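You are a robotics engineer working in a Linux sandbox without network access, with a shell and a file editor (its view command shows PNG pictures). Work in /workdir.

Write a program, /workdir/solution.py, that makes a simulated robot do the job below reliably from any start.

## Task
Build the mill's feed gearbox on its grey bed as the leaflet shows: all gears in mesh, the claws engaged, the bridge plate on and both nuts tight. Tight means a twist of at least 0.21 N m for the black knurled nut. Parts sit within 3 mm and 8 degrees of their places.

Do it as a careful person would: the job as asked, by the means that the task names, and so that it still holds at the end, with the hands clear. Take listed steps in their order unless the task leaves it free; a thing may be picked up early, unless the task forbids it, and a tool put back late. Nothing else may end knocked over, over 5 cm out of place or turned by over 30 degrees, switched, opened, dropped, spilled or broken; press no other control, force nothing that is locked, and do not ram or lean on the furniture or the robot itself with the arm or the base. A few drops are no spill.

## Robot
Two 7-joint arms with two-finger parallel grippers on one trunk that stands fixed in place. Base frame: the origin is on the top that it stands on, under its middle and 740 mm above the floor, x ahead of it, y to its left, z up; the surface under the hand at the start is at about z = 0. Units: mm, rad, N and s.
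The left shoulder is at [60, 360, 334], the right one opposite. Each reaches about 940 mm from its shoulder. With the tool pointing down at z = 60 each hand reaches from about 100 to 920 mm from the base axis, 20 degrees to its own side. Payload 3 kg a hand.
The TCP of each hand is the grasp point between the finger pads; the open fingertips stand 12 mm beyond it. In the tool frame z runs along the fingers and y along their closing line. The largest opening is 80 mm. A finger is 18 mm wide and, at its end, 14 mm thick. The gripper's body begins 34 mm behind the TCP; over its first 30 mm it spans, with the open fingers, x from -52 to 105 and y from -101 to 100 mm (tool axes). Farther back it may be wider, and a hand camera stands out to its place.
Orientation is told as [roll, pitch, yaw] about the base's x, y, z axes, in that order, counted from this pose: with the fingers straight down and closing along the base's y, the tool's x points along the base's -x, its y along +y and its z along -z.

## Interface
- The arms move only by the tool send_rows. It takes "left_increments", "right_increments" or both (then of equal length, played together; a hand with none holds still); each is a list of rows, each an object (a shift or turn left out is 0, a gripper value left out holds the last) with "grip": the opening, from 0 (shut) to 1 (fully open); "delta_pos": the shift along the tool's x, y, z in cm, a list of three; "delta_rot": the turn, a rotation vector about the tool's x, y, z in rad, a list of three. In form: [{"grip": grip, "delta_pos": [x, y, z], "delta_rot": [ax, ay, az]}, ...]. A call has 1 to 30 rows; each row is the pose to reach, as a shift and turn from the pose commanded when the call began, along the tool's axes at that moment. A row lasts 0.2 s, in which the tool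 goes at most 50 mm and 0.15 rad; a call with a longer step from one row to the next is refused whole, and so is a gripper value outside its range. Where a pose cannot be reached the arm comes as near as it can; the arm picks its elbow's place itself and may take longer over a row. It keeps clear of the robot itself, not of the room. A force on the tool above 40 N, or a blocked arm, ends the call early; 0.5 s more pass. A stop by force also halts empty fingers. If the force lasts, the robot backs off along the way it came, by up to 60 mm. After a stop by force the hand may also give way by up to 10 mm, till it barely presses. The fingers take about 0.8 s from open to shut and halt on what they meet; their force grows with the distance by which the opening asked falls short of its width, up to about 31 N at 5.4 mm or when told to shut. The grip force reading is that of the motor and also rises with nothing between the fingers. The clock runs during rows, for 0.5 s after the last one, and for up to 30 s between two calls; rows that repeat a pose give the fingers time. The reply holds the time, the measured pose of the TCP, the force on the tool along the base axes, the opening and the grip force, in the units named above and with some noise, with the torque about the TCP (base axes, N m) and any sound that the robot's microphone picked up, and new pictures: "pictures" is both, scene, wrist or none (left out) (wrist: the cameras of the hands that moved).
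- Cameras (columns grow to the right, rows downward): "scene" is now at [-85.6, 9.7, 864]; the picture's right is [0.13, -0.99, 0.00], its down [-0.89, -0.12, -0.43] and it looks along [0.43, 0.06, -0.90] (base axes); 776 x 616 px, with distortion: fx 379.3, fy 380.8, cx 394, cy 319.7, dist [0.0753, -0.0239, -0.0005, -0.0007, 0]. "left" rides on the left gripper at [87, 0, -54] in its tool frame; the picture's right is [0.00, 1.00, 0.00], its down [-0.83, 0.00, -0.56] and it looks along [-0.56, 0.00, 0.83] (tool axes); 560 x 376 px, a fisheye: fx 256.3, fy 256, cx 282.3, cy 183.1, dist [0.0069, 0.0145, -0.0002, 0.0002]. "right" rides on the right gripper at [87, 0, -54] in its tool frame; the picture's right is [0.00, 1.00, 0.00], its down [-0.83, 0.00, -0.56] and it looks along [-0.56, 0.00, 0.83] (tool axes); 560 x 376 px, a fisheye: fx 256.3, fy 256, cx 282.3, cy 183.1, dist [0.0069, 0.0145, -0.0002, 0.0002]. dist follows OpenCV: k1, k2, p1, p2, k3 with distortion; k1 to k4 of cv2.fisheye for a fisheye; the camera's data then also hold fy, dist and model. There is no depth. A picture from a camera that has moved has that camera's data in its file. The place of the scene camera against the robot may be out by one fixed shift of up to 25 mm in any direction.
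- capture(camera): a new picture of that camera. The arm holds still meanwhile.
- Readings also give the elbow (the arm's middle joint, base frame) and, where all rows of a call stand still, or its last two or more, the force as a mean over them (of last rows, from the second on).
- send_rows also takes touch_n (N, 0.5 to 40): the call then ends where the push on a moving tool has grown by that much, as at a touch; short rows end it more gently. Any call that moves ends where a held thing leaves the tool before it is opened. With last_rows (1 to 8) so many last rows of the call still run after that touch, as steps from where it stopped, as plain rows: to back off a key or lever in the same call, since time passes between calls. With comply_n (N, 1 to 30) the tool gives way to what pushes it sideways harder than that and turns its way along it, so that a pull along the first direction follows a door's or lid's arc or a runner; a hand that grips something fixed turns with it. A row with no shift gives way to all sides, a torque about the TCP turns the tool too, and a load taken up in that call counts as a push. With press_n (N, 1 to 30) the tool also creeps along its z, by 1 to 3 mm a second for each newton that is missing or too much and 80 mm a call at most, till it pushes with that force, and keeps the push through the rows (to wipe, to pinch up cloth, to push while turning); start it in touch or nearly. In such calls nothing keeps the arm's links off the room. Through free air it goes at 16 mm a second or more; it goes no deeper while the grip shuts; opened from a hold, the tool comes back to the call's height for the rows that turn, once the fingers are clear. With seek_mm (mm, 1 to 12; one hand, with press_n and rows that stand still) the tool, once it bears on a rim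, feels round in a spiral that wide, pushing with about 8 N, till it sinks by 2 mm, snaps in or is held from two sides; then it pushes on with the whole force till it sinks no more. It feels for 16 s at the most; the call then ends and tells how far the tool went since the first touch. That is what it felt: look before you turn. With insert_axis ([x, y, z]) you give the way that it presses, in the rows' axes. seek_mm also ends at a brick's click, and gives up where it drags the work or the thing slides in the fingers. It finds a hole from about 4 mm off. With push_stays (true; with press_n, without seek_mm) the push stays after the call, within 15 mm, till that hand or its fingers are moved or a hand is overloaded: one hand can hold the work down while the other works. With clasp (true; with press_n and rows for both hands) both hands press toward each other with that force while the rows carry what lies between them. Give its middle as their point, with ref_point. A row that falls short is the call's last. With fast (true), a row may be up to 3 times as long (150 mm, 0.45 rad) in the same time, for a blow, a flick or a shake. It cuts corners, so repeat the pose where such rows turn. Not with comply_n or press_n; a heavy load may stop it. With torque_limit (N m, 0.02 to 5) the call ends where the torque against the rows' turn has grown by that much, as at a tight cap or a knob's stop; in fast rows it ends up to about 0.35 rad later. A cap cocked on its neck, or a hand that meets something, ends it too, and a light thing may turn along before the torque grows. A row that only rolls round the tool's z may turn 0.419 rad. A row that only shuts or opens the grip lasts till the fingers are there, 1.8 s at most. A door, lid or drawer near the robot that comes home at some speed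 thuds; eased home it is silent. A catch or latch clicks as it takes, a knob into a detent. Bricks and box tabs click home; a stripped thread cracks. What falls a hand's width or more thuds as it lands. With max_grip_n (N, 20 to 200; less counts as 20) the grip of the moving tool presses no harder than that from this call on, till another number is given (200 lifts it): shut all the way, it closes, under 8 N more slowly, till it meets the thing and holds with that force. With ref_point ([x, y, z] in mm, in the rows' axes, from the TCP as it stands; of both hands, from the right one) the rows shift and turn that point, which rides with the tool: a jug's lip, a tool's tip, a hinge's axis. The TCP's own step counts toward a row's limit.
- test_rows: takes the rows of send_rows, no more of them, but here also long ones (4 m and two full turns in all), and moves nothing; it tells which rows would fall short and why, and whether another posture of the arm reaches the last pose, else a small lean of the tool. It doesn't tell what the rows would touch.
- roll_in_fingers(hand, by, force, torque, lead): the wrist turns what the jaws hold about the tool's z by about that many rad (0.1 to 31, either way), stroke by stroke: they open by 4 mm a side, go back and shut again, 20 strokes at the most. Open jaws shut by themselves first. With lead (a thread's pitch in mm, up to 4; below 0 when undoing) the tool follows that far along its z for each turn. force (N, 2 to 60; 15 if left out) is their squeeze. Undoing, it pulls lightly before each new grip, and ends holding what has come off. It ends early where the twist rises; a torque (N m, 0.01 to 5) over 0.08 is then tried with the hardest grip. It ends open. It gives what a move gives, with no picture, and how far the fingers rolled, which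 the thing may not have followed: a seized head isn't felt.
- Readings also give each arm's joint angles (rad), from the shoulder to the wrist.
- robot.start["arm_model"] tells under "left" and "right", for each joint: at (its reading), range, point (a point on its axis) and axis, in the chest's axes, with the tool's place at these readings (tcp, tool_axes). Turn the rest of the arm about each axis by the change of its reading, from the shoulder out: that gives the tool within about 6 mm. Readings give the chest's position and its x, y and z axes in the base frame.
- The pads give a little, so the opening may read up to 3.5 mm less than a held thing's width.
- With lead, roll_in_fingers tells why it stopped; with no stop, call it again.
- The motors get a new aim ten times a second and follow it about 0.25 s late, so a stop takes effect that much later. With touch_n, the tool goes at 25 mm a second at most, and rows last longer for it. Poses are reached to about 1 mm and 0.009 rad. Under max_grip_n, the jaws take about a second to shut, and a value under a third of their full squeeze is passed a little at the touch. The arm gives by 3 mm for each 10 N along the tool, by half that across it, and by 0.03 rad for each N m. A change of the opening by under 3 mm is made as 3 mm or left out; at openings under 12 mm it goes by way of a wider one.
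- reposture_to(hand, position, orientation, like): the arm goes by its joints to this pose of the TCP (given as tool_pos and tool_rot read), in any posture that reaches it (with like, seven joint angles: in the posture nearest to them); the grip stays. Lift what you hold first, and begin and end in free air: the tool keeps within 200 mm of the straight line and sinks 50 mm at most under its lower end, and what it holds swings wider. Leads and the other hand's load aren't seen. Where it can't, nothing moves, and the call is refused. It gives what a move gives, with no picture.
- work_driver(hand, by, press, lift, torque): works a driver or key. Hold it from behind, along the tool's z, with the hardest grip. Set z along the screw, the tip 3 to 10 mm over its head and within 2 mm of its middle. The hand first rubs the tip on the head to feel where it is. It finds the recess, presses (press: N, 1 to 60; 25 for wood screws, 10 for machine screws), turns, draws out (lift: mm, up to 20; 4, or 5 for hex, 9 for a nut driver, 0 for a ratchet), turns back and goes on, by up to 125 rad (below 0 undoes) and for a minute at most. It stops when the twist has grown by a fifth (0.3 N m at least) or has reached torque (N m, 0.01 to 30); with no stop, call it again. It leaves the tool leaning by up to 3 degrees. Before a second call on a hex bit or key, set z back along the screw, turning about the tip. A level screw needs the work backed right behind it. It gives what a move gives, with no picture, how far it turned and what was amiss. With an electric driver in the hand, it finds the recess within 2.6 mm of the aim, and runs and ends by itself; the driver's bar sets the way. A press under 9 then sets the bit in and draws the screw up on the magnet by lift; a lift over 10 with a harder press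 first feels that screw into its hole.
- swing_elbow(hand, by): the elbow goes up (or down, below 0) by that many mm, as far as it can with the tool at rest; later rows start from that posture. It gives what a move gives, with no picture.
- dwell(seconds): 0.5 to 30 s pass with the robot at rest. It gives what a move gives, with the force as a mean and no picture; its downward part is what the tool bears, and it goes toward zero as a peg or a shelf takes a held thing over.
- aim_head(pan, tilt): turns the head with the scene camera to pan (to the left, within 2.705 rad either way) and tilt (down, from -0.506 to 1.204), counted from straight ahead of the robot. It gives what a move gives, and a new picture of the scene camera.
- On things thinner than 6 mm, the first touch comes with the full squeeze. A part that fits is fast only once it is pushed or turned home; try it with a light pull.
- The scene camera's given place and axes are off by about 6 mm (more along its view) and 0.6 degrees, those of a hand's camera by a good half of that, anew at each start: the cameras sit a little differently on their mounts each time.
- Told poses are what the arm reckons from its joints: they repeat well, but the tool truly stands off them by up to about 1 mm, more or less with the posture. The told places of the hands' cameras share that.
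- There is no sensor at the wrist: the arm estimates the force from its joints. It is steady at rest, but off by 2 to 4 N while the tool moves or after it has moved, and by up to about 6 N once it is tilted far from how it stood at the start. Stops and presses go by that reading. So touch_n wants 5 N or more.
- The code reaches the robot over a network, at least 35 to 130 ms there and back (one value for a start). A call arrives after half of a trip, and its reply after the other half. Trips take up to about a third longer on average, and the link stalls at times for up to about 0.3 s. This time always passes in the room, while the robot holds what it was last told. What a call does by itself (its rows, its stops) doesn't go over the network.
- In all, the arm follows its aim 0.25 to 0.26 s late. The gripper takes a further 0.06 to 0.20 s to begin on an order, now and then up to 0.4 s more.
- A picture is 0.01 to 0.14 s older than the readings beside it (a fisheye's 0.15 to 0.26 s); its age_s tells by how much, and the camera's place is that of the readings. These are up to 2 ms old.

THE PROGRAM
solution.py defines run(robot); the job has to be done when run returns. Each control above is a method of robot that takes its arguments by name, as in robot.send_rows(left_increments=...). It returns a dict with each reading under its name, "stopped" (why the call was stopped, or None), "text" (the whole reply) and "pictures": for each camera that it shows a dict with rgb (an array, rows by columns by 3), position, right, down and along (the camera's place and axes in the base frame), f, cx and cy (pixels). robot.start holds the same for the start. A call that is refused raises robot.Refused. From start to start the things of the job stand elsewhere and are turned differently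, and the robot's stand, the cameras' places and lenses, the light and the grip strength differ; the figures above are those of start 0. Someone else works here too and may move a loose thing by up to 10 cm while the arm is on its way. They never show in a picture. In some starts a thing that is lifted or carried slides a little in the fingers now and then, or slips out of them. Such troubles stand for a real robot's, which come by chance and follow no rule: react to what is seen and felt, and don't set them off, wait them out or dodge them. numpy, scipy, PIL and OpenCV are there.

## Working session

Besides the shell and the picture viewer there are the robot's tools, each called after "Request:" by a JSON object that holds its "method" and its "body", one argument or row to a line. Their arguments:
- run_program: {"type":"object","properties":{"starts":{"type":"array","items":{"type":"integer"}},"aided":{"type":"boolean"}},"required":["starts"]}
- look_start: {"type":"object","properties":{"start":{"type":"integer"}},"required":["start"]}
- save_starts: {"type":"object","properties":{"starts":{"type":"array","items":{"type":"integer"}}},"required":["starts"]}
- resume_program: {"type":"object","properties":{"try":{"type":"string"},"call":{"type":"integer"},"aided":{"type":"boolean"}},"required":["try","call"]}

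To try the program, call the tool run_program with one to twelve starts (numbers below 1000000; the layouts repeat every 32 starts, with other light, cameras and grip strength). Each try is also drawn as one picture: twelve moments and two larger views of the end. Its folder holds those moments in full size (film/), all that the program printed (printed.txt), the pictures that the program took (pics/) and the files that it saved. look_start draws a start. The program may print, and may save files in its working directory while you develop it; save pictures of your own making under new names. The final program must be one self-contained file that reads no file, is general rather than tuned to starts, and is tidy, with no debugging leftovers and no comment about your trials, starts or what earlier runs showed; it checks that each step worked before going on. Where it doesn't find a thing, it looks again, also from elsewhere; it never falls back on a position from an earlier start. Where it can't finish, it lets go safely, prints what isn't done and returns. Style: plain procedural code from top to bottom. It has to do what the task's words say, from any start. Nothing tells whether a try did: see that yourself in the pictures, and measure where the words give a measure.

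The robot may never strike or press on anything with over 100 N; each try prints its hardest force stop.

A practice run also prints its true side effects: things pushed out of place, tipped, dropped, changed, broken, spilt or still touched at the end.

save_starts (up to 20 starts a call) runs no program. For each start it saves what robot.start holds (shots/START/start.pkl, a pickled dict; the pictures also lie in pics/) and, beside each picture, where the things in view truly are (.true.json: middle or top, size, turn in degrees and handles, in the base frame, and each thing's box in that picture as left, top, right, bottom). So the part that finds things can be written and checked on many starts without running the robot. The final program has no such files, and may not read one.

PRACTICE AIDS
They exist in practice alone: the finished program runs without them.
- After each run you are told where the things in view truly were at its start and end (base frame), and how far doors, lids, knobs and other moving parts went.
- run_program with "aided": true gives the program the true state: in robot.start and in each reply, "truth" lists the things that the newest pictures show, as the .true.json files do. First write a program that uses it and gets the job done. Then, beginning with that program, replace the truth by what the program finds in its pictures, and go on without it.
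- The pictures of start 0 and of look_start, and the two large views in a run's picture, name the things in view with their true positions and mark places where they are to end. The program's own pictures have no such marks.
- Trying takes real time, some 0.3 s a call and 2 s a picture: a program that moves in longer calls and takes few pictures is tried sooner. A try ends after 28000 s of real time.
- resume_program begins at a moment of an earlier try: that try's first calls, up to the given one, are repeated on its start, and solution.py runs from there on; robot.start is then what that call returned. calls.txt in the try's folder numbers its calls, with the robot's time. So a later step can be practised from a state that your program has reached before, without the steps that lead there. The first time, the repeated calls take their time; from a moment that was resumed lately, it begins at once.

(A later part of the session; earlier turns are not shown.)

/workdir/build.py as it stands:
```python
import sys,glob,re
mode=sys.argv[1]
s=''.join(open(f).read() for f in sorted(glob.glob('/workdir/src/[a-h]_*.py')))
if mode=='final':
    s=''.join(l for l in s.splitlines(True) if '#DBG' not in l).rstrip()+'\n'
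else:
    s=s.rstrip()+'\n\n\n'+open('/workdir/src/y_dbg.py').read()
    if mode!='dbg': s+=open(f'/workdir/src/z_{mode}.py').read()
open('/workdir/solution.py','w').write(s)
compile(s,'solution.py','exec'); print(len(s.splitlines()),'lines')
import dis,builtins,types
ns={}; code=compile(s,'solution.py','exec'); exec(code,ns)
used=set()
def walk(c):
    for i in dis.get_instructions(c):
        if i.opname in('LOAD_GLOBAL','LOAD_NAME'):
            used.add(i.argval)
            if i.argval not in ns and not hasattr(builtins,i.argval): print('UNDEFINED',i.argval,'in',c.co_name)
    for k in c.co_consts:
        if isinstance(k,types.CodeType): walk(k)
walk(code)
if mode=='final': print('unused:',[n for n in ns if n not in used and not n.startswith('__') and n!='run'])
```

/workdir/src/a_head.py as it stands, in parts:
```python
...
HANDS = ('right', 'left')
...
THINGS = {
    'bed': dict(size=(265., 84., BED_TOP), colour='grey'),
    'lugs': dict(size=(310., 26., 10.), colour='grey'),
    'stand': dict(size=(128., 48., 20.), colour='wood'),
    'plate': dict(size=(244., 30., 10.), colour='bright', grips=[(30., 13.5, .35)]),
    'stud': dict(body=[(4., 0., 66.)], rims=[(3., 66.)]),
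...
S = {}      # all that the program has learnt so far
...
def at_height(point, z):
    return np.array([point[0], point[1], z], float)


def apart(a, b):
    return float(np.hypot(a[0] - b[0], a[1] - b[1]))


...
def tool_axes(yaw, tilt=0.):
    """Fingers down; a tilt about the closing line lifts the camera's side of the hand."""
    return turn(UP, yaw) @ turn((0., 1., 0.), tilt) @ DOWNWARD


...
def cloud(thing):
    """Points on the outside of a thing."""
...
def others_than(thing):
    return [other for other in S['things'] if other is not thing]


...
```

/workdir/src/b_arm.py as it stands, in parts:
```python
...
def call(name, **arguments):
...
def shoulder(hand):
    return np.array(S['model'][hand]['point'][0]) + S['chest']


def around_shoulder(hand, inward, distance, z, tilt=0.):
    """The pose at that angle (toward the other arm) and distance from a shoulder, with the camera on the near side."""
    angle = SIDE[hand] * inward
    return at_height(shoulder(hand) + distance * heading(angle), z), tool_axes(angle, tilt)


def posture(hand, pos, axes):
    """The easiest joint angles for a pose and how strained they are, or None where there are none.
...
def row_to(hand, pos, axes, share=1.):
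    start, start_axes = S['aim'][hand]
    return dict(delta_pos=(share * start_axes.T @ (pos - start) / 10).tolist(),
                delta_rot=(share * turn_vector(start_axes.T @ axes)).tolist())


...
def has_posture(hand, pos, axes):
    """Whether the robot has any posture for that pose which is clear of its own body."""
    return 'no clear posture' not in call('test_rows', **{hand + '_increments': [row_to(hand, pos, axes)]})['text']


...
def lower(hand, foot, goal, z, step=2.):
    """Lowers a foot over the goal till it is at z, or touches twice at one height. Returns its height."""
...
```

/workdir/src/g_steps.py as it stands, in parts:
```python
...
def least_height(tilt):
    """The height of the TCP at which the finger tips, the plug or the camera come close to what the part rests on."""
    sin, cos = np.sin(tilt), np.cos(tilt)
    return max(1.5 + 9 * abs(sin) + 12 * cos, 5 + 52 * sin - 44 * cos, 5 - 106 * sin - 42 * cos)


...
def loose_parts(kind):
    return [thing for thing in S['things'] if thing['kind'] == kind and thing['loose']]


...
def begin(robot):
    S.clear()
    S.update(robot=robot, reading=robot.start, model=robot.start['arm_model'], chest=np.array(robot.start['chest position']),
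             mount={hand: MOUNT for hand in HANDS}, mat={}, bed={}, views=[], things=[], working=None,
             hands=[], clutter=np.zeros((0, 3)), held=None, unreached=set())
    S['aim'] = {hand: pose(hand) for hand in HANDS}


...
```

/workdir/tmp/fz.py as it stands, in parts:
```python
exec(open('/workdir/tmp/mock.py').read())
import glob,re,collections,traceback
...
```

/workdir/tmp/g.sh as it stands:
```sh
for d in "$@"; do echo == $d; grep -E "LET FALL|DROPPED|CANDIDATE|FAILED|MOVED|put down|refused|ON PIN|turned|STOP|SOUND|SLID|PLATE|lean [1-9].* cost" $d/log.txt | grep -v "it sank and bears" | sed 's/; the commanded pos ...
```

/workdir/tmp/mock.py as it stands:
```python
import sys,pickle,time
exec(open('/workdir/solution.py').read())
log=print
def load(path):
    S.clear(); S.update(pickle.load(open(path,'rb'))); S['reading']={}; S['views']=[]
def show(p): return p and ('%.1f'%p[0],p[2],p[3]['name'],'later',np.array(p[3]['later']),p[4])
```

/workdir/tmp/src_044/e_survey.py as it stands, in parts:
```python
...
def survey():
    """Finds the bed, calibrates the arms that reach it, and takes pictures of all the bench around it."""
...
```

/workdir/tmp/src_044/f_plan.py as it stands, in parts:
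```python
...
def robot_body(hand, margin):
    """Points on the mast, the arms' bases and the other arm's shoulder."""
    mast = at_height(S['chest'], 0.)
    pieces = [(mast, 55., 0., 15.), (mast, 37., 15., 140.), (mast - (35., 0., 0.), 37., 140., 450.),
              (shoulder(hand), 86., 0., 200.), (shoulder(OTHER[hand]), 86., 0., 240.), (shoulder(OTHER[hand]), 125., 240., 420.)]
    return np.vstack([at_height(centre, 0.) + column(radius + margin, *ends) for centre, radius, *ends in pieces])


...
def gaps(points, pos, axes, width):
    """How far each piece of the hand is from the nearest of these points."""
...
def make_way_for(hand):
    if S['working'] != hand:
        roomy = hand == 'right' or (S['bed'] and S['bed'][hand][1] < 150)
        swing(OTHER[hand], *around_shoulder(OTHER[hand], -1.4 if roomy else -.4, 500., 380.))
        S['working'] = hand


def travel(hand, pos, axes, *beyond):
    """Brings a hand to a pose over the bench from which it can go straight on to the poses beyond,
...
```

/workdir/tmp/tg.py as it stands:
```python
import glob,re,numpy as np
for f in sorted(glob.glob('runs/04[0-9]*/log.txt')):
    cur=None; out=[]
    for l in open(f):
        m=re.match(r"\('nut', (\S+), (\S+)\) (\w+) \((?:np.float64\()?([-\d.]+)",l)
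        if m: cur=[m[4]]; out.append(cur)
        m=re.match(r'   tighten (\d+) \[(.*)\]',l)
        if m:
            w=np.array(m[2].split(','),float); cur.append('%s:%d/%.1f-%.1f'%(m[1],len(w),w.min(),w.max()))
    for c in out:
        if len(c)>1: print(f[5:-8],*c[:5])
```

```bash
cd /workdir && N=60 bash tmp/g.sh runs/045_start135 runs/045_start129 | cut -c1-200 | head -70; tail -12 runs/045_start135/log.txt | cut -c1-200
```

```text
== runs/045_start135
 STOP reposture_to stopped (right hand): the arm was blocked (hand on something outside)
 STOP send_rows the arm was blocked (arm near the robot's body)
 STOP send_rows the arm was blocked (arm near the robot's body)
 STOP send_rows the arm was blocked (arm near the robot's body)
 PICK FAILED [ 1.7 0.4 20.34] None 24.2
 CANDIDATE bush [438. 151.6 0. ] 1.40 [408.1 95.9 23.5] lean 0.00 yaw 0.00 truly [([408.0, 95.0, 24.0], 0)]
 put down steel gear [ 460.65 -313.18 0. ] yaw 0.00 lean 0.00 cost 5.9 z 0.0
 STOP send_rows the held thing left the tool
DROPPED brass gear [ 119.12 -108.31 145.8 ] 647.5 the held thing left the tool
 CANDIDATE brass gear [ 119.12 -108.31 0. ] -0.12 [173.02 -39.91 22. ] lean 1.57 yaw 2.98 truly []
 CANDIDATE brass gear [75. -4.4 0. ] 0.98 [ 66.5 -11.4 12. ] lean 0.00 yaw 0.00 truly []
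 CANDIDATE brass gear [ 66.66 -41.45 0. ] 0.75 [ 71.86 -12.65 22. ] lean 1.57 yaw 5.24 truly [([68.0, -6.0, 12.0], 180)]
== runs/045_start129
 CANDIDATE axle [168.83 243.51 0. ] 0.49 [171.23 249.31 58. ] lean 0.00 yaw 0.00 truly [([168.0, 245.0, 44.0], 0)]
 CANDIDATE axle [168.83 243.51 0. ] 0.27 [120.3 281.54 53.34] lean 0.42 yaw -0.65 truly [([168.0, 245.0, 44.0], 0)]
 CANDIDATE axle [267. 86.41 0. ] -0.02 [276.8 63.21 58. ] lean 0.00 yaw 0.00 truly [([168.0, 245.0, 44.0], 0)]
 CANDIDATE axle [267. 86.41 0. ] 0.10 [294.34 54.62 49.28] lean 0.72 yaw -2.52 truly [([168.0, 245.0, 44.0], 0)]
 CANDIDATE axle [ 267. -186.59 0. ] 0.07 [ 245.1 -212.39 5. ] lean 1.57 yaw 0.87 truly [([168.0, 245.0, 44.0], 0)]
 CANDIDATE axle [ 267. -186.59 0. ] 0.04 [ 316.69 -135.29 51.34] lean 0.57 yaw -2.68 truly [([168.0, 245.0, 44.0], 0)]
 CANDIDATE axle [267. 86.41 0. ] -0.05 [231.3 75.11 25. ] lean 1.57 yaw 0.26 truly [([168.0, 245.0, 44.0], 0)]
 CANDIDATE axle [267. 86.41 0. ] 0.09 [259.11 76.84 28.07] lean 0.64 yaw -2.21 truly [([168.0, 245.0, 44.0], 0)]
 CANDIDATE axle [168.83 243.51 0. ] 0.48 [170.43 249.01 58. ] lean 0.00 yaw 0.00 truly [([168.0, 245.0, 44.0], 0)]
 CANDIDATE axle [168.83 243.51 0. ] 0.02 [126.36 294.21 34.68] lean 0.58 yaw -1.40 truly [([168.0, 245.0, 44.0], 0)]
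 STOP send_rows the held thing left the tool
DROPPED black gear [454.2 34.49 125.4 ] 694.9 the held thing left the tool
 CANDIDATE black gear [454.2 34.49 0. ] 0.95 [466.8 49.79 21. ] lean 0.00 yaw 0.00 truly [([466.0, 50.0, 21.0], 0)]
 put down brass gear [400.07 56.84 0. ] yaw 0.00 lean 0.00 cost 7.1 z 0.0
 STOP send_rows the held thing left the tool
DROPPED pillar [433.5 -52.08 123. ] 1019.6 the held thing left the tool
 CANDIDATE pillar [433.5 -52.08 0. ] 0.96 [454.9 -53.08 10. ] lean 1.57 yaw -0.04 truly [([455.0, -53.0, 11.0], 90)]
('pillar', 100.0, 20.0) right (0.0, 0.0, 0.0, 34.0, 24) [430.92 -52.12 10. ] lean 1.57 cost 54.7 False t 1039.1
 put down pillar [459.94 -62.87 10. ] yaw 4.44 lean 1.57 cost 11.9 z 10.0
 CANDIDATE pillar [453.52 -86. 0. ] 0.99 [456.32 -83.7 10. ] lean 1.57 yaw 1.31 truly [([456.0, -85.0, 11.0], 90)]
('pillar', 100.0, 20.0) right (0.0, 1.57, 0.0, 62.0, 1) [ 450.11 -106.88 10. ] lean 1.57 cost 53.0 False t 1101.9
 put down pillar [459.38 -83.18 10. ] yaw 4.44 lean 1.57 cost 4.4 z 10.0
 CANDIDATE pillar [ 452.96 -106.31 0. ] 0.92 [ 452.36 -105.01 10. ] lean 1.57 yaw 1.31 truly [([452.0, -106.0, 11.0], 90)]
('pillar', 100.0, 20.0) right (0.0, 1.57, 0.0, 62.0, 1) [ 446.15 -128.19 10. ] lean 1.57 cost 52.9 False t 1160.3
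 put down pillar [ 459.45 -102.53 10. ] yaw 4.44 lean 1.57 cost 4.1 z 10.0
 CANDIDATE pillar [ 453.03 -125.65 0. ] 0.91 [ 451.03 -124.45 10. ] lean 1.57 yaw 1.17 truly [([451.0, -125.0, 10.0], 90)]
('pillar', 100.0, 20.0) right (0.0, 1.57, 0.0, 62.0, 1) [ 441.6 -146.52 10. ] lean 1.57 cost 53.0 False t 1217.0
 put down pillar [ 460.39 -122.18 10. ] yaw 4.44 lean 1.57 cost 4.5 z 10.0
 CANDIDATE pillar [ 453.97 -145.31 0. ] 0.88 [ 452.67 -144.41 10. ] lean 1.57 yaw 1.21 truly [([452.0, -145.0, 10.0], 90)]
('pillar', 100.0, 20.0) right (0.0, 1.57, 0.0, 62.0, 1) [ 444.13 -166.84 10. ] lean 1.57 cost 52.9 False t 1275.1
 put down pillar [ 460.02 -142.66 10. ] yaw 4.44 lean 1.57 cost 4.1 z 10.0
 CANDIDATE pillar [ 453.6 -165.78 0. ] 0.89 [ 451.8 -164.98 10. ] lean 1.57 yaw 1.17 truly [([452.0, -165.0, 10.0], 90)]
('pillar', 100.0, 20.0) right (0.0, 1.57, 0.0, 62.0, 1) [ 442.37 -187.05 10. ] lean 1.57 cost 52.9 False t 1334.2
 put down pillar [ 459.62 -142.56 10. ] yaw 4.44 lean 1.57 cost 4.4 z 10.0
 CANDIDATE pillar [ 453.2 -165.69 0. ] 0.89 [ 452.6 -164.89 10. ] lean 1.57 yaw 1.27 truly [([453.0, -165.0, 10.0], 90)]
('pillar', 100.0, 20.0) right (0.0, 1.57, 0.0, 62.0, 1) [ 445.46 -187.8 10. ] lean 1.57 cost 52.8 False t 1393.5
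 put down pillar [ 459.83 -142.24 10. ] yaw 4.44 lean 1.57 cost 4.0 z 10.0
 CANDIDATE pillar [ 453.41 -165.36 0. ] 0.96 [ 454.01 -164.56 10. ] lean 1.57 yaw 1.31 truly [([454.0, -165.0, 10.0], 90)]
('pillar', 100.0, 20.0) right (0.0, 1.57, 0.0, 62.0, 1) [ 447.8 -187.75 10. ] lean 1.57 cost 52.7 False t 1452.6
 put down pillar [ 459.7 -141.85 10. ] yaw 4.44 lean 1.57 cost 4.4 z 10.0
 CANDIDATE pillar [ 453.28 -164.98 0. ] 0.92 [ 453.38 -164.58 10. ] lean 1.57 yaw 1.31 truly [([454.0, -165.0, 10.0], 90)]
('pillar', 100.0, 20.0) right (0.0, 1.57, 0.0, 62.0, 1) [ 447.16 -187.76 10. ] lean 1.57 cost 52.7 False t 1511.2
 put down pillar [ 459.38 -142.11 10. ] yaw 4.44 lean 1.57 cost 4.0 z 10.0
 CANDIDATE pillar [ 452.96 -165.23 0. ] 0.96 [ 453.46 -164.53 10. ] lean 1.57 yaw 1.31 truly [([453.0, -165.0, 10.0], 90)]
('pillar', 100.0, 20.0) right (0.0, 1.57, 0.0, 62.0, 1) [ 447.25 -187.72 10. ] lean 1.57 cost 52.7 False t 1569.6
 put down pillar [ 460.48 -142.24 10. ] yaw 4.44 lean 1.57 cost 4.0 z 10.0
 CANDIDATE pillar [ 454.06 -165.37 0. ] 0.88 [ 453.76 -164.97 10. ] lean 1.57 yaw 1.27 truly [([454.0, -165.0, 10.0], 90)]
('pillar', 100.0, 20.0) right (0.0, 1.57, 0.0, 62.0, 1) [ 446.63 -187.89 10. ] lean 1.57 cost 52.8 False t 1626.2
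 put down pillar [ 460.18 -142.37 10. ] yaw 4.44 lean 1.57 cost 3.8 z 10.0
 CANDIDATE pillar [ 453.76 -165.5 0. ] 0.92 [ 453.16 -164.5 10. ] lean 1.57 yaw 1.31 truly [([453.0, -165.0, 10.0], 90)]
('pillar', 100.0, 20.0) right (0.0, 1.57, 0.0, 62.0, 1) [ 446.95 -187.68 10. ] lean 1.57 cost 52.7 False t 1682.3
 put down pillar [ 459.4 -142.41 10. ] yaw 4.44 lean 1.57 cost 4.3 z 10.0
 CANDIDATE pillar [ 452.98 -165.53 0. ] 0.90 [ 453.48 -164.93 10. ] lean 1.57 yaw 1.27 truly [([453.0, -166.0, 10.0], 90)]
('pillar', 100.0, 20.0) right (0.0, 1.57, 0.0, 62.0, 1) [ 446.35 -187.85 10. ] lean 1.57 cost 52.8 False t 1741.3
 put down pillar [ 459.55 -142.31 10. ] yaw 4.44 lean 1.57 cost 4.1 z 10.0
 CANDIDATE pillar [ 453.13 -165.43 0. ] 0.96 [ 453.43 -164.93 10. ] lean 1.57 yaw 1.31 truly [([453.0, -166.0, 10.0], 90)]
   test_rows left [ 66.66 -41.45 105.  ] row 2 (row 2: the arm would meet the robot's body; short by 30.0 mm and 0.0 rad; another posture of the arm re
   test_rows left [ 66.66 -41.45 105.  ] row 2 (row 2: the arm would meet the robot's body; short by 30.0 mm and 0.0 rad; another posture of the arm re
   test_rows left [ 66.66 -41.45 105.  ] row 2 (row 2: the arm would meet the robot's body; short by 30.0 mm and 0.0 rad; another posture of the arm re
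      try lean 0.00 yaw 0.00 floor 0 [ 71.56 -10.85  12.  ] filled 0.30 [0.61 0.53] [0.36 0.27] spread 1.0 => 0.60
      try lean 1.57 yaw 1.57 floor 0 [ 68.56 -20.25  22.  ] filled 0.32 [0.71 0.56] [0.42 0.31] spread 1.1 => 0.61
      try lean 3.14 yaw 0.00 floor 0 [ 70.96 -10.75  12.  ] filled 0.30 [0.69 0.57] [0.32 0.22] spread 1.2 => 0.44
      try lean 1.57 yaw 4.71 floor 0 [ 69.46 -12.95  22.  ] filled 0.37 [0.76 0.74] [0.49 0.47] spread 1.2 => 0.78
      try lean 0.00 yaw 0.00 floor 0 [ 71.26 -10.35  12.  ] filled 0.30 [0.61 0.53] [0.36 0.27] spread 1.5 => 0.59
      try lean 1.57 yaw 2.09 floor 0 [ 65.76 -30.85  22.  ] filled 0.32 [0.71 0.71] [0.55 0.46] spread 10.8 => 0.61
      try lean 3.14 yaw 0.00 floor 0 [ 70.96 -10.65  12.  ] filled 0.29 [0.68 0.56] [0.31 0.21] spread 1.2 => 0.43
      try lean 1.57 yaw 5.24 floor 0 [ 71.86 -12.65  22.  ] filled 0.37 [0.73 0.76] [0.46 0.49] spread 2.8 => 0.75
   CANDIDATE brass gear [ 66.66 -41.45   0.  ] 0.75 [ 71.86 -12.65  22.  ] lean 1.57 yaw 5.24 truly [([68.0, -6.0, 12.0], 180)]
```

```bash
cd /workdir && python3 tmp/tg.py | awk '{print $2,$3,$4}' | paste - - - | head -30; grep -v "try lean\|way not clear\|stroke" runs/045_start135/log.txt | sed -n '18,200p' | cut -c1-210 | grep -v "^   down\|^   grip" | head -70
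```

```text
0.0 0:33/28.9-29.2 5:33/28.9-29.6	0.0 1:33/28.6-29.6 6:33/28.9-29.6	0.0 0:33/29.0-29.5 5:33/28.8-29.5
0.2 1:33/28.5-29.2 5:33/28.8-29.5	0.0 0:33/29.6-29.6 5:33/28.8-29.4	0.0 1:33/28.8-29.4 6:33/28.8-29.4
0.0 1:33/28.8-29.4 6:33/28.6-29.4	-0.35 1:33/28.6-29.4 6:33/28.6-29.4	0.0 1:33/28.6-29.6 5:33/28.6-29.6
0.0 1:33/28.6-29.6 6:33/28.6-29.6	0.0 3:33/28.7-29.6 5:33/28.7-29.6	0.0 2:33/28.7-29.5 6:33/28.7-29.5
-0.35 0:25/28.6-29.1 0:25/29.1-29.1	0.0 0:33/28.8-29.5 4:33/28.8-29.5	0.0 0:33/28.8-29.3 0:33/28.8-29.3
0.0 0:33/28.8-29.1 4:33/28.6-29.5	-0.35 0:33/28.9-29.4 5:33/28.6-29.5	0.0 4:33/28.6-29.4 
0.0 5:33/28.9-29.7 	0.0 0:33/28.7-29.3 5:33/28.7-29.4	0.35 0:27/29.4-29.4 3:27/28.7-29.4
0.0 1:33/28.9-29.6 5:33/28.9-29.6	0.0 1:33/28.9-29.6 4:33/28.9-29.6	0.0 0:33/28.8-29.4 5:33/28.8-29.4
0.35 0:19/29.1-29.1 0:19/28.8-28.8	0.0 0:33/28.6-29.4 5:33/28.6-29.4	0.0 1:33/28.6-29.4 4:33/28.6-29.4
0.0 1:33/28.8-29.6 6:33/28.8-29.6	0.0 1:33/28.8-29.6 5:33/28.8-29.6	0.0 2:33/28.7-29.5 5:33/28.7-29.5
-0.35 0:33/28.7-29.4 5:33/28.7-29.5	0.0 5:33/28.8-29.5 	0.0 5:33/28.8-29.8 
0.0 0:33/28.6-28.6 5:33/28.6-29.4	0.0 1:33/28.6-29.4 5:33/28.6-29.4	0.0 1:33/28.7-29.4 5:33/28.7-29.4
0.0 0:33/28.7-29.4 5:33/28.7-29.7	0.0 0:33/29.1-29.4 6:33/28.5-29.4	0.0 1:33/28.5-29.4 6:33/28.8-29.4
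0.0 1:33/28.6-29.4 5:33/28.6-29.4	0.35 1:33/28.6-29.4 3:33/28.6-29.4	0.35 0:33/28.8-29.3 0:33/28.8-29.3
0.0 4:33/28.8-29.5 	0.0 1:33/28.8-29.5 5:33/28.8-29.5	0.0 1:33/28.8-29.4 5:33/28.8-29.4
0.0 1:33/28.8-29.4 6:33/28.8-29.4	0.0 0:33/28.9-29.7 5:33/28.9-29.7	0.0 1:33/28.6-29.4 5:33/28.9-29.7
0.0 0:33/28.6-29.6 5:33/28.6-29.6	0.35 1:33/28.6-29.2 6:33/28.6-29.6	
stock black gear [ 444.  -274.4    0. ] 0.53 err 1.1
stock nut [244.  249.6   0. ] 0.69 err 1.1
stock nut [ 160.  -208.4    0. ] 0.67 err 1.9
SAVE survey t 153.5
('axle', 52.5, 5.0) right (0.0, 0.0, 0.0, 24.0, 0) [ 90.65 145.23   6.  ] lean 0.00 cost 1.3 True t 153.5
   fit axle [ 88.15 145.83   6.  ] moved [-2.5  0.6  0. ] 0.00 score 0.80 truth 0.2
SAVE step1 t 195.5
('axle', 0.0, 5.0) right (-0.35, 0.0, 0.0, 24.0, 22) [ 74.  181.6   6. ] lean 0.00 cost 3.7 True t 195.5
   fit axle [ 71.6 181.3   6. ] moved [-2.4 -0.3  0. ] 0.00 score 0.73 truth 0.5
   STOP send_rows stopped in row 1 (right hand): the arm was blocked (arm near the robot's body); the commanded pose is now the measured one [array([ 71.7, 181.8, 122.5]), array([145.4, 852.4, 380.5])]
   TOUCHED 0.0 [ 0.3   0.5  29.24] True
   STOP send_rows stopped in row 1 (right hand): the arm was blocked (arm near the robot's body); the commanded pose is now the measured one [array([ 71.9, 181.7, 105. ]), array([145.3, 852.4, 380.5])]
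   TOUCHED 0.9 [ 0.3   0.3  29.34] True
   TOUCHED -0.9 [ 1.5   0.3  23.04] True
   STOP send_rows stopped in row 1 (right hand): the arm was blocked (arm near the robot's body); the commanded pose is now the measured one [array([ 72.7, 181.3,  98.6]), array([145.3, 852.4, 380.5])]
   TOUCHED 1.8 [ 1.2   0.3  25.94] True
   TOUCHED -1.8 [ 2.2   0.4  16.74] True
   PICK FAILED [ 1.7   0.4  20.34] None 24.2
('axle', 0.0, 5.0) left (0.7, 0.0, 0.0, 24.0, -42) [ 71.6 181.3   6. ] lean 0.00 cost 21.2 True t 225.8
   fit axle [ 71.9 180.    6. ] moved [ 0.3 -1.3  0. ] 0.00 score 0.60 truth 1.0
SAVE step2 t 271.5
('axle', -52.5, 5.0) left (0.85, 0.0, 0.0, 24.0, -47) [ 57.35 217.97   6.  ] lean 0.00 cost 8.6 True t 271.5
   fit axle [ 55.25 217.77   6.  ] moved [-2.1 -0.2  0. ] 0.00 score 0.81 truth 0.3
SAVE step3 t 307.1
('bush', 52.5, 20.0) left (0.0, 0.0, 0.0, 30.0, 0) [438.  151.6   0. ] lean 0.00 cost 3.1 True t 307.1
   fit bush [445.5 146.2   0. ] moved [ 7.5 -5.4  0. ] 0.00 score 0.21 truth 63.5
   CANDIDATE bush [438.  151.6   0. ] 1.40 [408.1  95.9  23.5] lean 0.00 yaw 0.00 truly [([408.0, 95.0, 24.0], 0)]
('bush', 52.5, 20.0) left (0.0, 0.0, 0.0, 30.0, 0) [408.1  95.9   0. ] lean 0.00 cost 3.0 True t 333.9
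   fit bush [408.5  95.8   0. ] moved [ 0.4 -0.1  0. ] 0.00 score 0.96 truth 0.9
SAVE step4 t 369.3
('bush', 0.0, 20.0) right (0.0, 0.0, 0.0, 30.0, 0) [120.   67.6   0. ] lean 0.00 cost 3.7 True t 369.3
   fit bush [119.6  67.5   0. ] moved [-0.4 -0.1  0. ] 0.00 score 0.96 truth 0.6
SAVE step5 t 414.1
('bush', -52.5, 20.0) left (0.0, 0.0, 0.0, 30.0, 0) [282.   53.6   0. ] lean 0.00 cost 4.8 True t 414.1
   gone nut [244.  249.6   0. ] 0.17 -> 0.17 [252.  245.6   0. ] err 1.1
   fit bush [281.8  53.7   0. ] moved [-0.2  0.1  0. ] 0.00 score 0.97 truth 0.9
SAVE step6 t 455.8
('black gear', 52.5, 24.0) right (0.0, 0.0, 0.0, 38.0, 0) [ 444.  -274.4    0. ] lean 0.00 cost 2.3 True t 455.8
   fit black gear [ 445.  -273.7    0. ] moved [1.  0.7 0. ] 0.00 score 0.69 truth 0.3
SAVE step7 t 495.3
('steel gear', 0.0, 24.0) right (0.7, 0.0, 0.0, 88.0, -10) [ 236.  -310.4    0. ] lean 0.00 cost 23.7 False t 495.3
   fit steel gear [ 235.4 -310.7    0. ] moved [-0.6 -0.3  0. ] 0.00 score 0.62 truth 0.7
   put down steel gear [ 460.65 -313.18    0.  ] yaw 0.00 lean 0.00 cost 5.9 z 0.0
('steel gear', 0.0, 24.0) right (0.0, 0.0, 0.0, 41.0, 0) [ 460.65 -313.18    0.  ] lean 0.00 cost 5.8 True t 533.9
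   fit steel gear [ 460.65 -313.18    0.  ] moved [0. 0. 0.] 0.00 score 0.64 truth 0.4
   felt [-0.41  0.45 24.4 ] stopped in row 3 ( [0.1, -1.3, 2.6]
   FELT steel gear tilt 0.0 0.4 likely 0.2
SAVE step8 t 587.2
('spacer', -52.5, 24.0) right (0.0, 0.0, 0.0, 38.0, 0) [432.  -88.4   0. ] lean 0.00 cost 6.4 True t 587.2
   fit spacer [432.4 -89.    0. ] moved [ 0.4 -0.6  0. ] 0.00 score 0.87 truth 0.4
SAVE step9 t 622.0
('brass gear', 0.0, 42.0) left (0.0, 0.0, 0.0, 58.0, 0) [ 120.  -108.4    0. ] lean 0.00 cost 2.4 True t 622.0
   fit brass gear [ 119.3 -108.4    0. ] moved [-0.7  0.   0. ] 0.00 score 0.82 truth 0.7
   STOP send_rows stopped in row 4 (left hand): the held thing left the tool; the commanded pose is now the measured one [array([ 145.1, -852.3,  380.2]), array([ 119.1, -108.3,  165.1])]
DROPPED brass gear [ 119.12 -108.31  145.8 ] 647.5 stopped in row 4 (left hand): the held thing left the tool; the commanded pose is now the measured one
   CANDIDATE brass gear [ 119.12 -108.31    0.  ] -0.12 [173.02 -39.91  22.  ] lean 1.57 yaw 2.98 truly []
   test_rows left [ -53.95 -139.18  260.  ] row 1 (row 1: the arm would meet the other arm; short by 151.0 mm and 0.297 rad; another posture of the arm re
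   CANDIDATE brass gear [75.  -4.4  0. ] 0.98 [ 66.5 -11.4  12. ] lean 0.00 yaw 0.00 truly []
DRAG brass gear [ 66.5 -11.4   0. ] left ('drag', 0.0, -0.35, np.float64(-8.0)) cost 10.9 t 690.2
   fit brass gear [ 66.7 -11.2   0. ] moved [0.2 0.2 0. ] 0.00 score 0.77 truth 110.9
   on top [-0.24 -0.15 -0.46] [1.8, -0.7, 1.8] shift [ -0. -30.   0.]
   dragged [ -0.04 -30.25  -1.46] [1.4, 0.6, 0.6] [([68.0, -6.0, 12.0], 180)]
   test_rows left [ 66.66 -41.45 105.  ] row 2 (row 2: the arm would meet the robot's body; short by 30.0 mm and 0.0 rad; another posture of the arm re
   test_rows left [ 66.66 -41.45 105.  ] row 2 (row 2: the arm would meet the robot's body; short by 30.0 mm and 0.0 rad; another posture of the arm re
   test_rows left [ 66.66 -41.45 105.  ] row 2 (row 2: the arm would meet the robot's body; short by 30.0 mm and 0.0 rad; another posture of the arm re
   test_rows left [ 66.66 -41.45 105.  ] row 2 (row 2: the arm would meet the robot's body; short by 30.0 mm and 0.0 rad; another posture of the arm re
   test_rows left [ 66.66 -41.45 105.  ] row 2 (row 2: the arm would meet the robot's body; short by 30.0 mm and 0.0 rad; another posture of the arm re
   test_rows left [ 66.66 -41.45 105.  ] row 2 (row 2: the arm would meet the robot's body; short by 30.0 mm and 0.0 rad; another posture of the arm re
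   CANDIDATE brass gear [ 66.66 -41.45   0.  ] 0.75 [ 71.86 -12.65  22.  ] lean 1.57 yaw 5.24 truly [([68.0, -6.0, 12.0], 180)]
```

View /workdir/runs/045_start135/film.png

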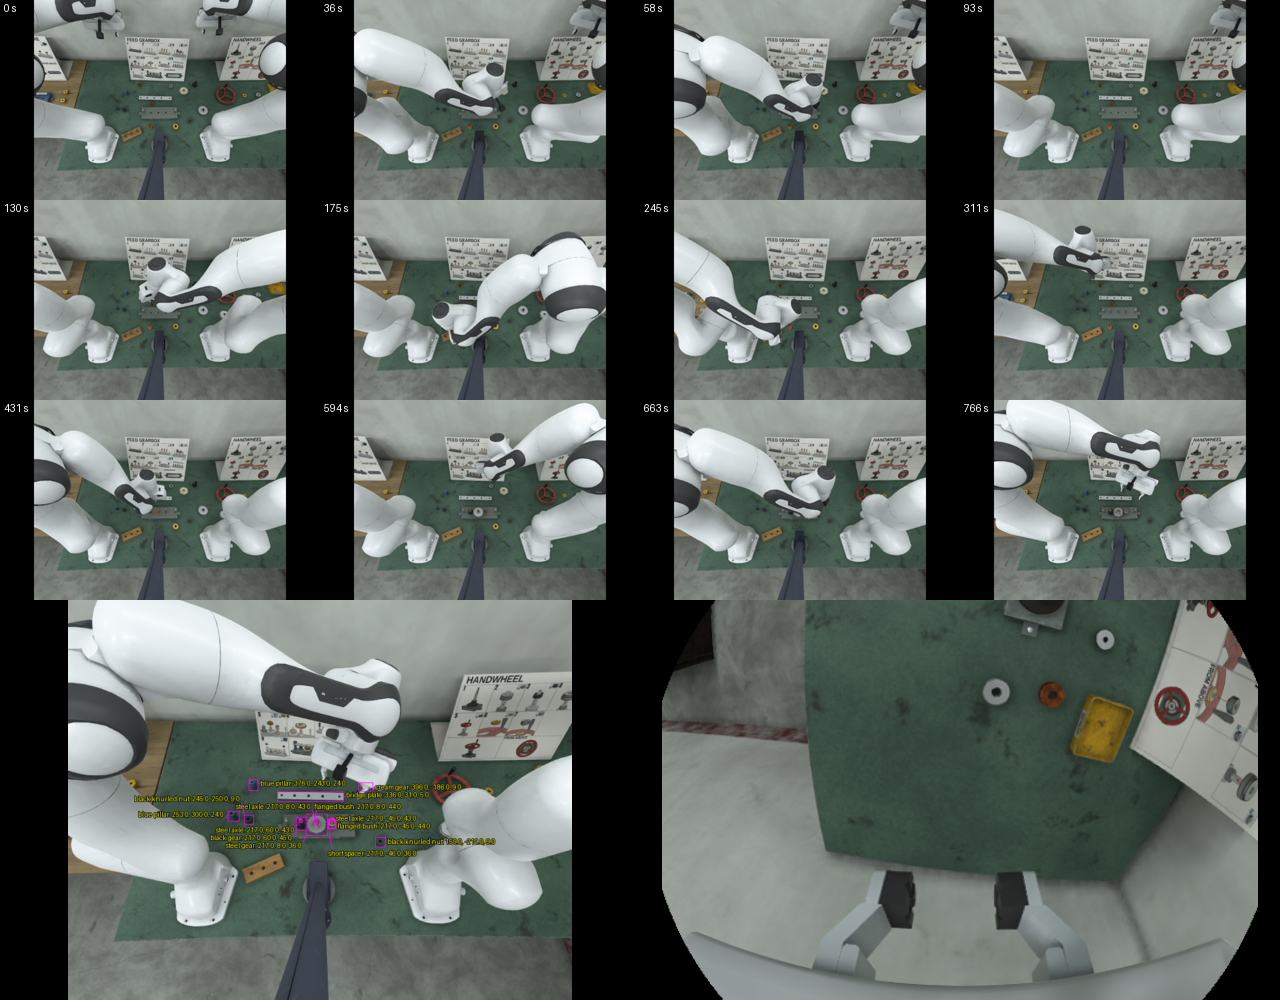

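```bash
cd /workdir && cat > src/z_t7.py <<'EOF'


def run(robot):
    begin(robot)
    n = int(round(robot.start['truth'][0]['centre'][0])) if 0 else None
    T = robot.start['truth']
    cases = {'bush': (70., 250., 'bush'), 'spacer': (184., 290., 'spacer'), 'nut': (166., 313., 'nut'), 'pillar': (214., 376., 'pillar')}
    ys = sorted(t['centre'][1] for t in T if 'plate' in t['name'])
    near = [c for c in cases.values() if any(apart(t['centre'], c) < 6 for t in T)]
    print(near)
    out = []
    for x, y, kind in near:
        thing = dict(kind=kind, place=np.array([x, y, 0.]), yaw=0., lean=0.)
        for hand in HANDS:
            make_way_for(hand)
            travel(hand, *around_shoulder(hand, .6, 420., 280.))
            body = robot_body(hand, -35.)
            for tilt in (-.55, -.35, -.2, 0., .2, .35, .5, .6, .7, .8, .9, 1., 1.1, 1.25, 1.4):
                h = THINGS[kind]['grips'][0][1]
                sin, cos = abs(np.sin(tilt)), np.cos(tilt)
                foot = tool_axes(0., tilt).T @ (-max(12 * sin - 9 * cos, 0), 0., -max(h + 9 * sin + 12 * cos - 12, least_height(tilt)))
                for yaw in np.arange(36) * np.pi / 18:
                    axes = tool_axes(yaw, tilt)
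                    pos = thing['place'] - axes @ foot
                    if gaps(body, pos, axes, 38.).min() < 0:
                        continue
                    text = call('test_rows', **{hand + '_increments': [row_to(hand, pos, axes)]})['text']
                    out.append((kind, hand, tilt, yaw, pos, axes, text))
            pickle.dump(out, open('oracle.pkl', 'wb'))
    print(len(out))
EOF
python3 build.py t7; grep -l "" runs/042_start122/survey.state
```

```text
1875 lines
runs/042_start122/survey.state
```

Request:
{"method": "run_program", "body": {
  "starts": [124,140,122],
  "aided": true
}}

```text
start 124: the program ran to its end; ended at 30 s after 276 calls; force stops 0; side effects: none; picture: runs/046_start124/film.png
truly, at the start (base frame, mm): steel axle middle [140.0, 161.0, 44.0], turned -70.0 degrees; flanged bush middle [187.0, -128.0, 24.0], turned 115.0 degrees; steel axle middle [153.0, 123.0, 44.0], turned -70.0 degrees; flanged bush middle [326.0, 168.0, 24.0], turned 57.0 degrees; steel axle middle [167.0, 86.0, 44.0], turned -70.0 degrees; flanged bush middle [70.0, 250.0, 24.0], turned 163.0 degrees; black gear middle [237.0, -260.0, 21.0], turned 113.0 degrees; steel gear middle [91.0, -227.0, 12.0], turned 151.0 degrees; brass gear middle [316.0, -320.0, 12.0], turned -79.0 degrees; short spacer middle [474.0, -373.0, 12.0], turned -118.0 degrees; cream gear middle [419.0, -216.0, 9.0], turned 41.0 degrees; blue pillar middle [444.0, 136.0, 24.0], turned -126.0 degrees; blue pillar middle [460.0, 34.0, 24.0], turned 40.0 degrees; bridge plate middle [335.0, -81.0, 5.0], turned -91.0 degrees; black knurled nut middle [408.0, 49.0, 9.0], turned 176.0 degrees; black knurled nut middle [394.0, -349.0, 9.0],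 turned 28.0 degrees
truly, at the end (base frame, mm): steel axle middle [140.0, 161.0, 44.0], turned -70.0 degrees; flanged bush middle [187.0, -128.0, 24.0], turned 115.0 degrees; steel axle middle [153.0, 123.0, 44.0], turned -70.0 degrees; flanged bush middle [326.0, 168.0, 24.0], turned 57.0 degrees; steel axle middle [167.0, 86.0, 44.0], turned -70.0 degrees; flanged bush middle [70.0, 250.0, 24.0], turned 163.0 degrees; black gear middle [237.0, -260.0, 21.0], turned 113.0 degrees; steel gear middle [91.0, -227.0, 12.0], turned 151.0 degrees; brass gear middle [316.0, -320.0, 12.0], turned -79.0 degrees; short spacer middle [474.0, -373.0, 12.0], turned -118.0 degrees; cream gear middle [419.0, -216.0, 9.0], turned 41.0 degrees; blue pillar middle [444.0, 136.0, 24.0], turned -126.0 degrees; blue pillar middle [460.0, 34.0, 24.0], turned 40.0 degrees; bridge plate middle [335.0, -81.0, 5.0], turned -91.0 degrees; black knurled nut middle [408.0, 49.0, 9.0], turned 176.0 degrees; black knurled nut middle [394.0, -349.0, 9.0], turned 28.0 degrees
[(70.0, 250.0, 'bush')]
272

start 140: the program ran to its end; ended at 153 s after 1054 calls; force stops 0; side effects: none; picture: runs/046_start140/film.png
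truly, at the start (base frame, mm): steel axle middle [263.0, 579.0, 44.0], turned -104.0 degrees; flanged bush middle [93.0, 543.0, 24.0], turned -107.0 degrees; steel axle middle [253.0, 540.0, 44.0], turned -104.0 degrees; flanged bush middle [458.0, 340.0, 24.0], turned 85.0 degrees; steel axle middle [243.0, 501.0, 44.0], turned -104.0 degrees; flanged bush middle [348.0, 641.0, 24.0], turned 150.0 degrees; black gear middle [397.0, -75.0, 21.0], turned -34.0 degrees; steel gear middle [276.0, 10.0, 12.0], turned 14.0 degrees; short spacer middle [184.0, 290.0, 12.0], turned 140.0 degrees; cream gear middle [388.0, 18.0, 9.0], turned 17.0 degrees; blue pillar middle [214.0, 377.0, 24.0], turned 112.0 degrees; blue pillar middle [341.0, 460.0, 24.0], turned 9.0 degrees; bridge plate middle [392.0, 287.0, 5.0], turned 91.0 degrees; black knurled nut middle [432.0, 485.0, 9.0], turned -70.0 degrees; black knurled nut middle [177.0, 60.0, 9.0], turned 3.0 degrees; gearbox leaflet middle [607.0, 188.0, 133.0], turned -91.0 degrees
truly, at the end (base frame, mm): steel axle middle [263.0, 579.0, 44.0], turned -104.0 degrees; flanged bush middle [93.0, 543.0, 24.0], turned -107.0 degrees; steel axle middle [253.0, 540.0, 44.0], turned -104.0 degrees; flanged bush middle [458.0, 340.0, 24.0], turned 85.0 degrees; steel axle middle [243.0, 501.0, 44.0], turned -104.0 degrees; flanged bush middle [348.0, 641.0, 24.0], turned 150.0 degrees; black gear middle [397.0, -75.0, 21.0], turned -34.0 degrees; steel gear middle [276.0, 10.0, 12.0], turned 14.0 degrees; short spacer middle [184.0, 290.0, 12.0], turned 140.0 degrees; cream gear middle [388.0, 18.0, 9.0], turned 17.0 degrees; blue pillar middle [214.0, 377.0, 24.0], turned 112.0 degrees; blue pillar middle [341.0, 460.0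, 24.0], turned 9.0 degrees; bridge plate middle [392.0, 287.0, 5.0], turned 91.0 degrees; black knurled nut middle [432.0, 485.0, 9.0], turned -70.0 degrees; black knurled nut middle [177.0, 60.0, 9.0], turned 3.0 degrees; gearbox leaflet middle [607.0, 188.0, 133.0], turned -91.0 degrees
[(184.0, 290.0, 'spacer'), (214.0, 376.0, 'pillar')]
1046

start 122: the program ran to its end; ended at 46 s after 322 calls; force stops 0; side effects: none; picture: runs/046_start122/film.png
truly, at the start (base frame, mm): steel axle middle [247.0, 435.0, 44.0], turned -103.0 degrees; steel axle middle [238.0, 396.0, 44.0], turned -103.0 degrees; flanged bush middle [414.0, 269.0, 24.0], turned 75.0 degrees; steel axle middle [230.0, 357.0, 44.0], turned -103.0 degrees; flanged bush middle [343.0, 268.0, 24.0], turned -98.0 degrees; steel gear middle [281.0, -60.0, 12.0], turned -173.0 degrees; brass gear middle [289.0, -154.0, 12.0], turned 27.0 degrees; short spacer middle [476.0, 88.0, 12.0], turned -48.0 degrees; cream gear middle [391.0, -124.0, 9.0], turned -119.0 degrees; blue pillar middle [456.0, 396.0, 24.0], turned 180.0 degrees; blue pillar middle [459.0, 328.0, 24.0], turned 29.0 degrees; bridge plate middle [387.0, 62.0, 5.0], turned -102.0 degrees; black knurled nut middle [165.0, 313.0, 9.0], turned -98.0 degrees; gearbox leaflet middle [631.0, 150.0, 133.0], turned -90.0 degrees; axle stand middle [238.0, 396.0, 10.0], turned -103.0 degrees
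truly, at the end (base frame, mm): steel axle middle [247.0, 435.0, 44.0], turned -103.0 degrees; steel axle middle [238.0, 396.0, 44.0], turned -103.0 degrees; flanged bush middle [414.0, 269.0, 24.0], turned 75.0 degrees; steel axle middle [230.0, 357.0, 44.0], turned -103.0 degrees; flanged bush middle [343.0, 268.0, 24.0], turned -98.0 degrees; steel gear middle [281.0, -60.0, 12.0], turned -173.0 degrees; short spacer middle [476.0, 88.0, 12.0], turned -48.0 degrees; cream gear middle [391.0, -124.0, 9.0], turned -119.0 degrees; blue pillar middle [456.0, 396.0, 24.0], turned 180.0 degrees; blue pillar middle [459.0, 328.0, 24.0], turned 29.0 degrees; bridge plate middle [387.0, 62.0, 5.0], turned -102.0 degrees; black knurled nut middle [165.0, 313.0, 9.0], turned -98.0 degrees; gearbox leaflet middle [631.0, 150.0, 133.0], turned -90.0 degrees; handwheel leaflet middle [631.0, -530.0, 133.0], turned -90.0 degrees; brass washer middle [402.0, -480.0, 3.0], turned -90.0 degrees; axle stand middle [238.0, 396.0, 10.0], turned -103.0 degrees
[(166.0, 313.0, 'nut')]
318
```

```bash
cd /workdir && cat > tmp/om.py <<'EOF'
exec(open('/workdir/tmp/mock.py').read())
import collections,re
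cases=[('046_start124','045_start124'),('046_start140','045_start140'),('046_start122','042_start122')]
texts=collections.Counter()
for o,s in cases:
    out=pickle.load(open(f'/workdir/runs/{o}/oracle.pkl','rb')); load(f'/workdir/runs/{s}/survey.state')
    G=collections.defaultdict(lambda:[' ']*36)
    for kind,hand,tilt,yaw,pos,axes,text in out:
        texts[re.sub(r'[-\d.]+','#',text)[:260]]+=1
        th=min(loose_parts(kind),key=lambda t:apart(t['place'],pos))
        pts=np.vstack([S['clutter']]+[cloud(t) for t in others_than(th) if t['kind']!='axle'])
        free=gaps(pts,pos,axes,THINGS[kind]['grips'][0][0]+10).min()>0
        mine=posture(hand,pos,axes) is not None
        body=gaps(robot_body(hand,0.),pos,axes,38.).min()>0
        ok='no clear posture' not in text
        c='.' if not ok else ('O' if mine and body else 'B' if mine else 'P')
        if not ok and mine and body: c='X'
        G[kind,hand,tilt][int(round(yaw/np.pi*18))]=c if free else c.lower()
    for k,v in G.items():
        if set(v)-set(' .'): print('%-7s %-5s %5.2f |%s|'%(*k,''.join(v)))
for t,n in texts.most_common(8): print(n,t)
EOF
python3 tmp/om.py
```

```text
bush    right -0.55 |    .....XX.....                    |
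bush    right  1.00 |                     .......P.XXX.. |
bush    right  1.10 |                    ..X..  .P..XXX..|
bush    right  1.25 |                    ..X..  .p..xxx..|
bush    right  1.40 |                    ..X..  .pp.xxx..|
bush    left   1.00 |                     ......BOXXXX.. |
bush    left   1.10 |                    ..X..  BOXXXXX..|
bush    left   1.25 |                    ..X..  boxxxxx..|
bush    left   1.40 |                    ..X..  .ooxxxx..|
spacer  right -0.55 |        ..Xooooooooox..             |
spacer  right -0.35 |         ..OOOoooOOO..              |
spacer  right  0.50 |..X..                     ...X......|
spacer  right  0.60 |.xx..                     ..XX......|
spacer  right  0.70 |xox..                     ..XOOXxxxx|
spacer  right  0.80 |ooox..                   ...XOOOoooo|
spacer  right  0.90 |ooo...                   ...pooooooo|
spacer  right  1.00 |oop...                   ...ppoooooo|
spacer  right  1.10 |oo.....                  ....poooooo|
spacer  right  1.25 |op.....                 ....ppoooooo|
spacer  right  1.40 |p......                 ....pppooooo|
spacer  left  -0.55 |        ...ppoooooop...             |
spacer  left  -0.35 |         ..PPPpppPPP..              |
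spacer  left   0.60 |.x...                     ..XX......|
spacer  left   0.70 |xox..                     ..XOXXxxxx|
spacer  left   0.80 |ooxx..                   ...XOOOoooo|
spacer  left   0.90 |ooox..                   ..Xxooooooo|
spacer  left   1.00 |ooox..                   ..Xxooooooo|
spacer  left   1.10 |ooxxx..                  ..xxooooooo|
spacer  left   1.25 |oooxx..                 ..Xxxooooooo|
spacer  left   1.40 |oooxx..                 ..Xxoooooooo|
pillar  right -0.55 |         .....ooooop.........       |
pillar  right -0.35 |         .....ooooxxx........       |
pillar  right -0.20 |         ......bbxxXx........       |
pillar  right  0.35 |...........                .....o...|
pillar  right  0.50 |...........                .....oox.|
pillar  right  0.60 |o..........                ....xoooo|
pillar  right  0.70 |p..........                ....ooooo|
pillar  right  0.80 |p..........                ....ooooo|
pillar  right  0.90 |...........                ....ooooo|
pillar  right  1.00 |...........                ...ooooop|
pillar  right  1.10 |...........                ...ooooop|
pillar  right  1.25 |...........                ...oooop.|
pillar  right  1.40 |...........                ...ooopp.|
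pillar  left  -0.55 |         .....poxxooooopp....       |
pillar  left  -0.35 |         .....pppppppppp.....       |
pillar  left  -0.20 |     .   ......ppppPpppp.....   .   |
pillar  left   0.00 |  ...... .. ....p.pP..p... .. ..... |
pillar  left   0.35 |...........                .....p...|
pillar  left   0.50 |..xx.pp....                .....pp..|
pillar  left   0.60 |ooooooo....                .....oooo|
pillar  left   0.70 |ooooooo....                ....ooooo|
pillar  left   0.80 |oooooooB...                ....ooooo|
pillar  left   0.90 |oooooooO...                ....ooooo|
pillar  left   1.00 |ooooooOO...                ...xooooo|
pillar  left   1.10 |oooooooOX..                ...oooooo|
pillar  left   1.25 |ooooooooo..                ..xoooooo|
pillar  left   1.40 |ooooooooo..                ..xoooooo|
nut     right -0.55 |          ....xxxx....              |
nut     right  0.90 |.x...                      ...xx.xxx|
nut     right  1.00 |ox....                     ...xooooo|
nut     right  1.10 |x.....                    ....xxoooo|
nut     right  1.25 |x.....                    .....xoooo|
nut     right  1.40 |p......                   ....xxooop|
nut     left   0.90 |.xx..                      ...xx.xxx|
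nut     left   1.00 |oxxx..                     ..xxxoooo|
nut     left   1.10 |xxxx..                    ..xxxxoooo|
nut     left   1.25 |xxxx..                    ..xxxxoooo|
nut     left   1.40 |oxxxx..                   .xxxxxoooo|
366 every row is in reach
218 left hand would fall short: row # (row #: the arm would meet the robot's body; short by # mm and # rad; no clear posture reaches the last pose from here; it does with the tool turned by [#, #, #] rad about the base axes)
205 right hand would fall short: row # (row #: the arm would meet the robot's body; short by # mm and # rad; no clear posture reaches the last pose from here)
184 right hand would fall short: row # (row #: the arm would meet the robot's body; short by # mm and # rad; no clear posture reaches the last pose from here; it does with the tool turned by [#, #, #] rad about the base axes)
172 left hand would fall short: row # (row #: the arm would meet the robot's body; short by # mm and # rad; no clear posture reaches the last pose from here)
100 right hand would fall short: row # (row #: the arm would meet the other arm; short by # mm and # rad; no clear posture reaches the last pose from here)
78 left hand would fall short: row # (row #: joint #, # at its end (# is at the shoulder); short by # mm and # rad; no clear posture reaches the last pose from here)
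58 right hand would fall short: row # (row #: the arm is stretched; short by # mm and # rad; no clear posture reaches the last pose from here)
```

```bash
cd /workdir && cat > tmp/om2.py <<'EOF'
exec(open('/workdir/tmp/mock.py').read())
import collections,re
load('/workdir/runs/045_start124/survey.state')
R=[]
for o in ('046_start124','046_start140','046_start122'):
    for kind,hand,tilt,yaw,pos,axes,text in pickle.load(open(f'/workdir/runs/{o}/oracle.pkl','rb')):
        if posture(hand,pos,axes) is not None: R.append((kind,hand,tilt,yaw,pos,axes,'no clear posture' not in text))
print(len(R),sum(r[-1] for r in R))
B=at_height(shoulder('left'),0); print(B)
P=np.array([r[4] for r in R]); A=np.array([r[5] for r in R]); y=np.array([r[6] for r in R])
def dist(q,h):
    w=P+A@q-B; return np.hypot(np.hypot(w[:,0],w[:,1]),np.maximum(w[:,2]-h,0))
# greedy spheres: each removes as many refused poses as possible without touching an accepted one
left=~y
for it in range(6):
    best=None
    for h in (140,400):
      for x in np.arange(-60,111,10.):
        for yy in np.arange(0,111,10.):
            for z in np.arange(-140,21,10.):
                d=np.minimum(dist(np.array([x,yy,z]),h),dist(np.array([x,-yy,z]),h))
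                t=np.sort(d[y])[1]; n=(left&(d<t)).sum()
                if best is None or n>best[0]: best=(n,h,x,yy,z,t,d<t)
    print(best[:-1]); left&=~best[-1]
print(left.sum(),[(r[0],r[1],r[2],round(np.degrees(r[3]))) for r,l in zip(R,left) if l])
EOF
python3 tmp/om2.py
```

```text
986 342
[ 60.1 360.2   0. ]
(np.int64(490), 140, np.float64(10.0), np.float64(20.0), np.float64(-60.0), np.float64(156.12214518095328))
(np.int64(55), 140, np.float64(90.0), np.float64(10.0), np.float64(-50.0), np.float64(107.02182964503487))
(np.int64(52), 140, np.float64(0.0), np.float64(50.0), np.float64(0.0), np.float64(111.12686492065036))
(np.int64(14), 140, np.float64(-60.0), np.float64(10.0), np.float64(-140.0), np.float64(134.85689355684255))
(np.int64(8), 140, np.float64(-10.0), np.float64(20.0), np.float64(10.0), np.float64(110.81363823056783))
(np.int64(6), 140, np.float64(0.0), np.float64(70.0), np.float64(-60.0), np.float64(132.02612802562209))
19 [('bush', 'left', 1.4, 270), ('spacer', 'left', 0.8, 20), ('spacer', 'left', 0.9, 280), ('spacer', 'left', 1.0, 280), ('spacer', 'left', 1.1, 20), ('spacer', 'left', 1.1, 280), ('spacer', 'left', 1.25, 280), ('pillar', 'right', -0.35, 180), ('pillar', 'right', -0.35, 190), ('pillar', 'right', -0.35, 200), ('pillar', 'right', 0.9, 300), ('pillar', 'left', -0.55, 160), ('pillar', 'left', -0.55, 170), ('pillar', 'left', 0.9, 300), ('pillar', 'left', 1.0, 300), ('nut', 'right', 1.1, 0), ('nut', 'right', 1.25, 0), ('nut', 'left', 1.1, 0), ('nut', 'left', 1.25, 0)]
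```

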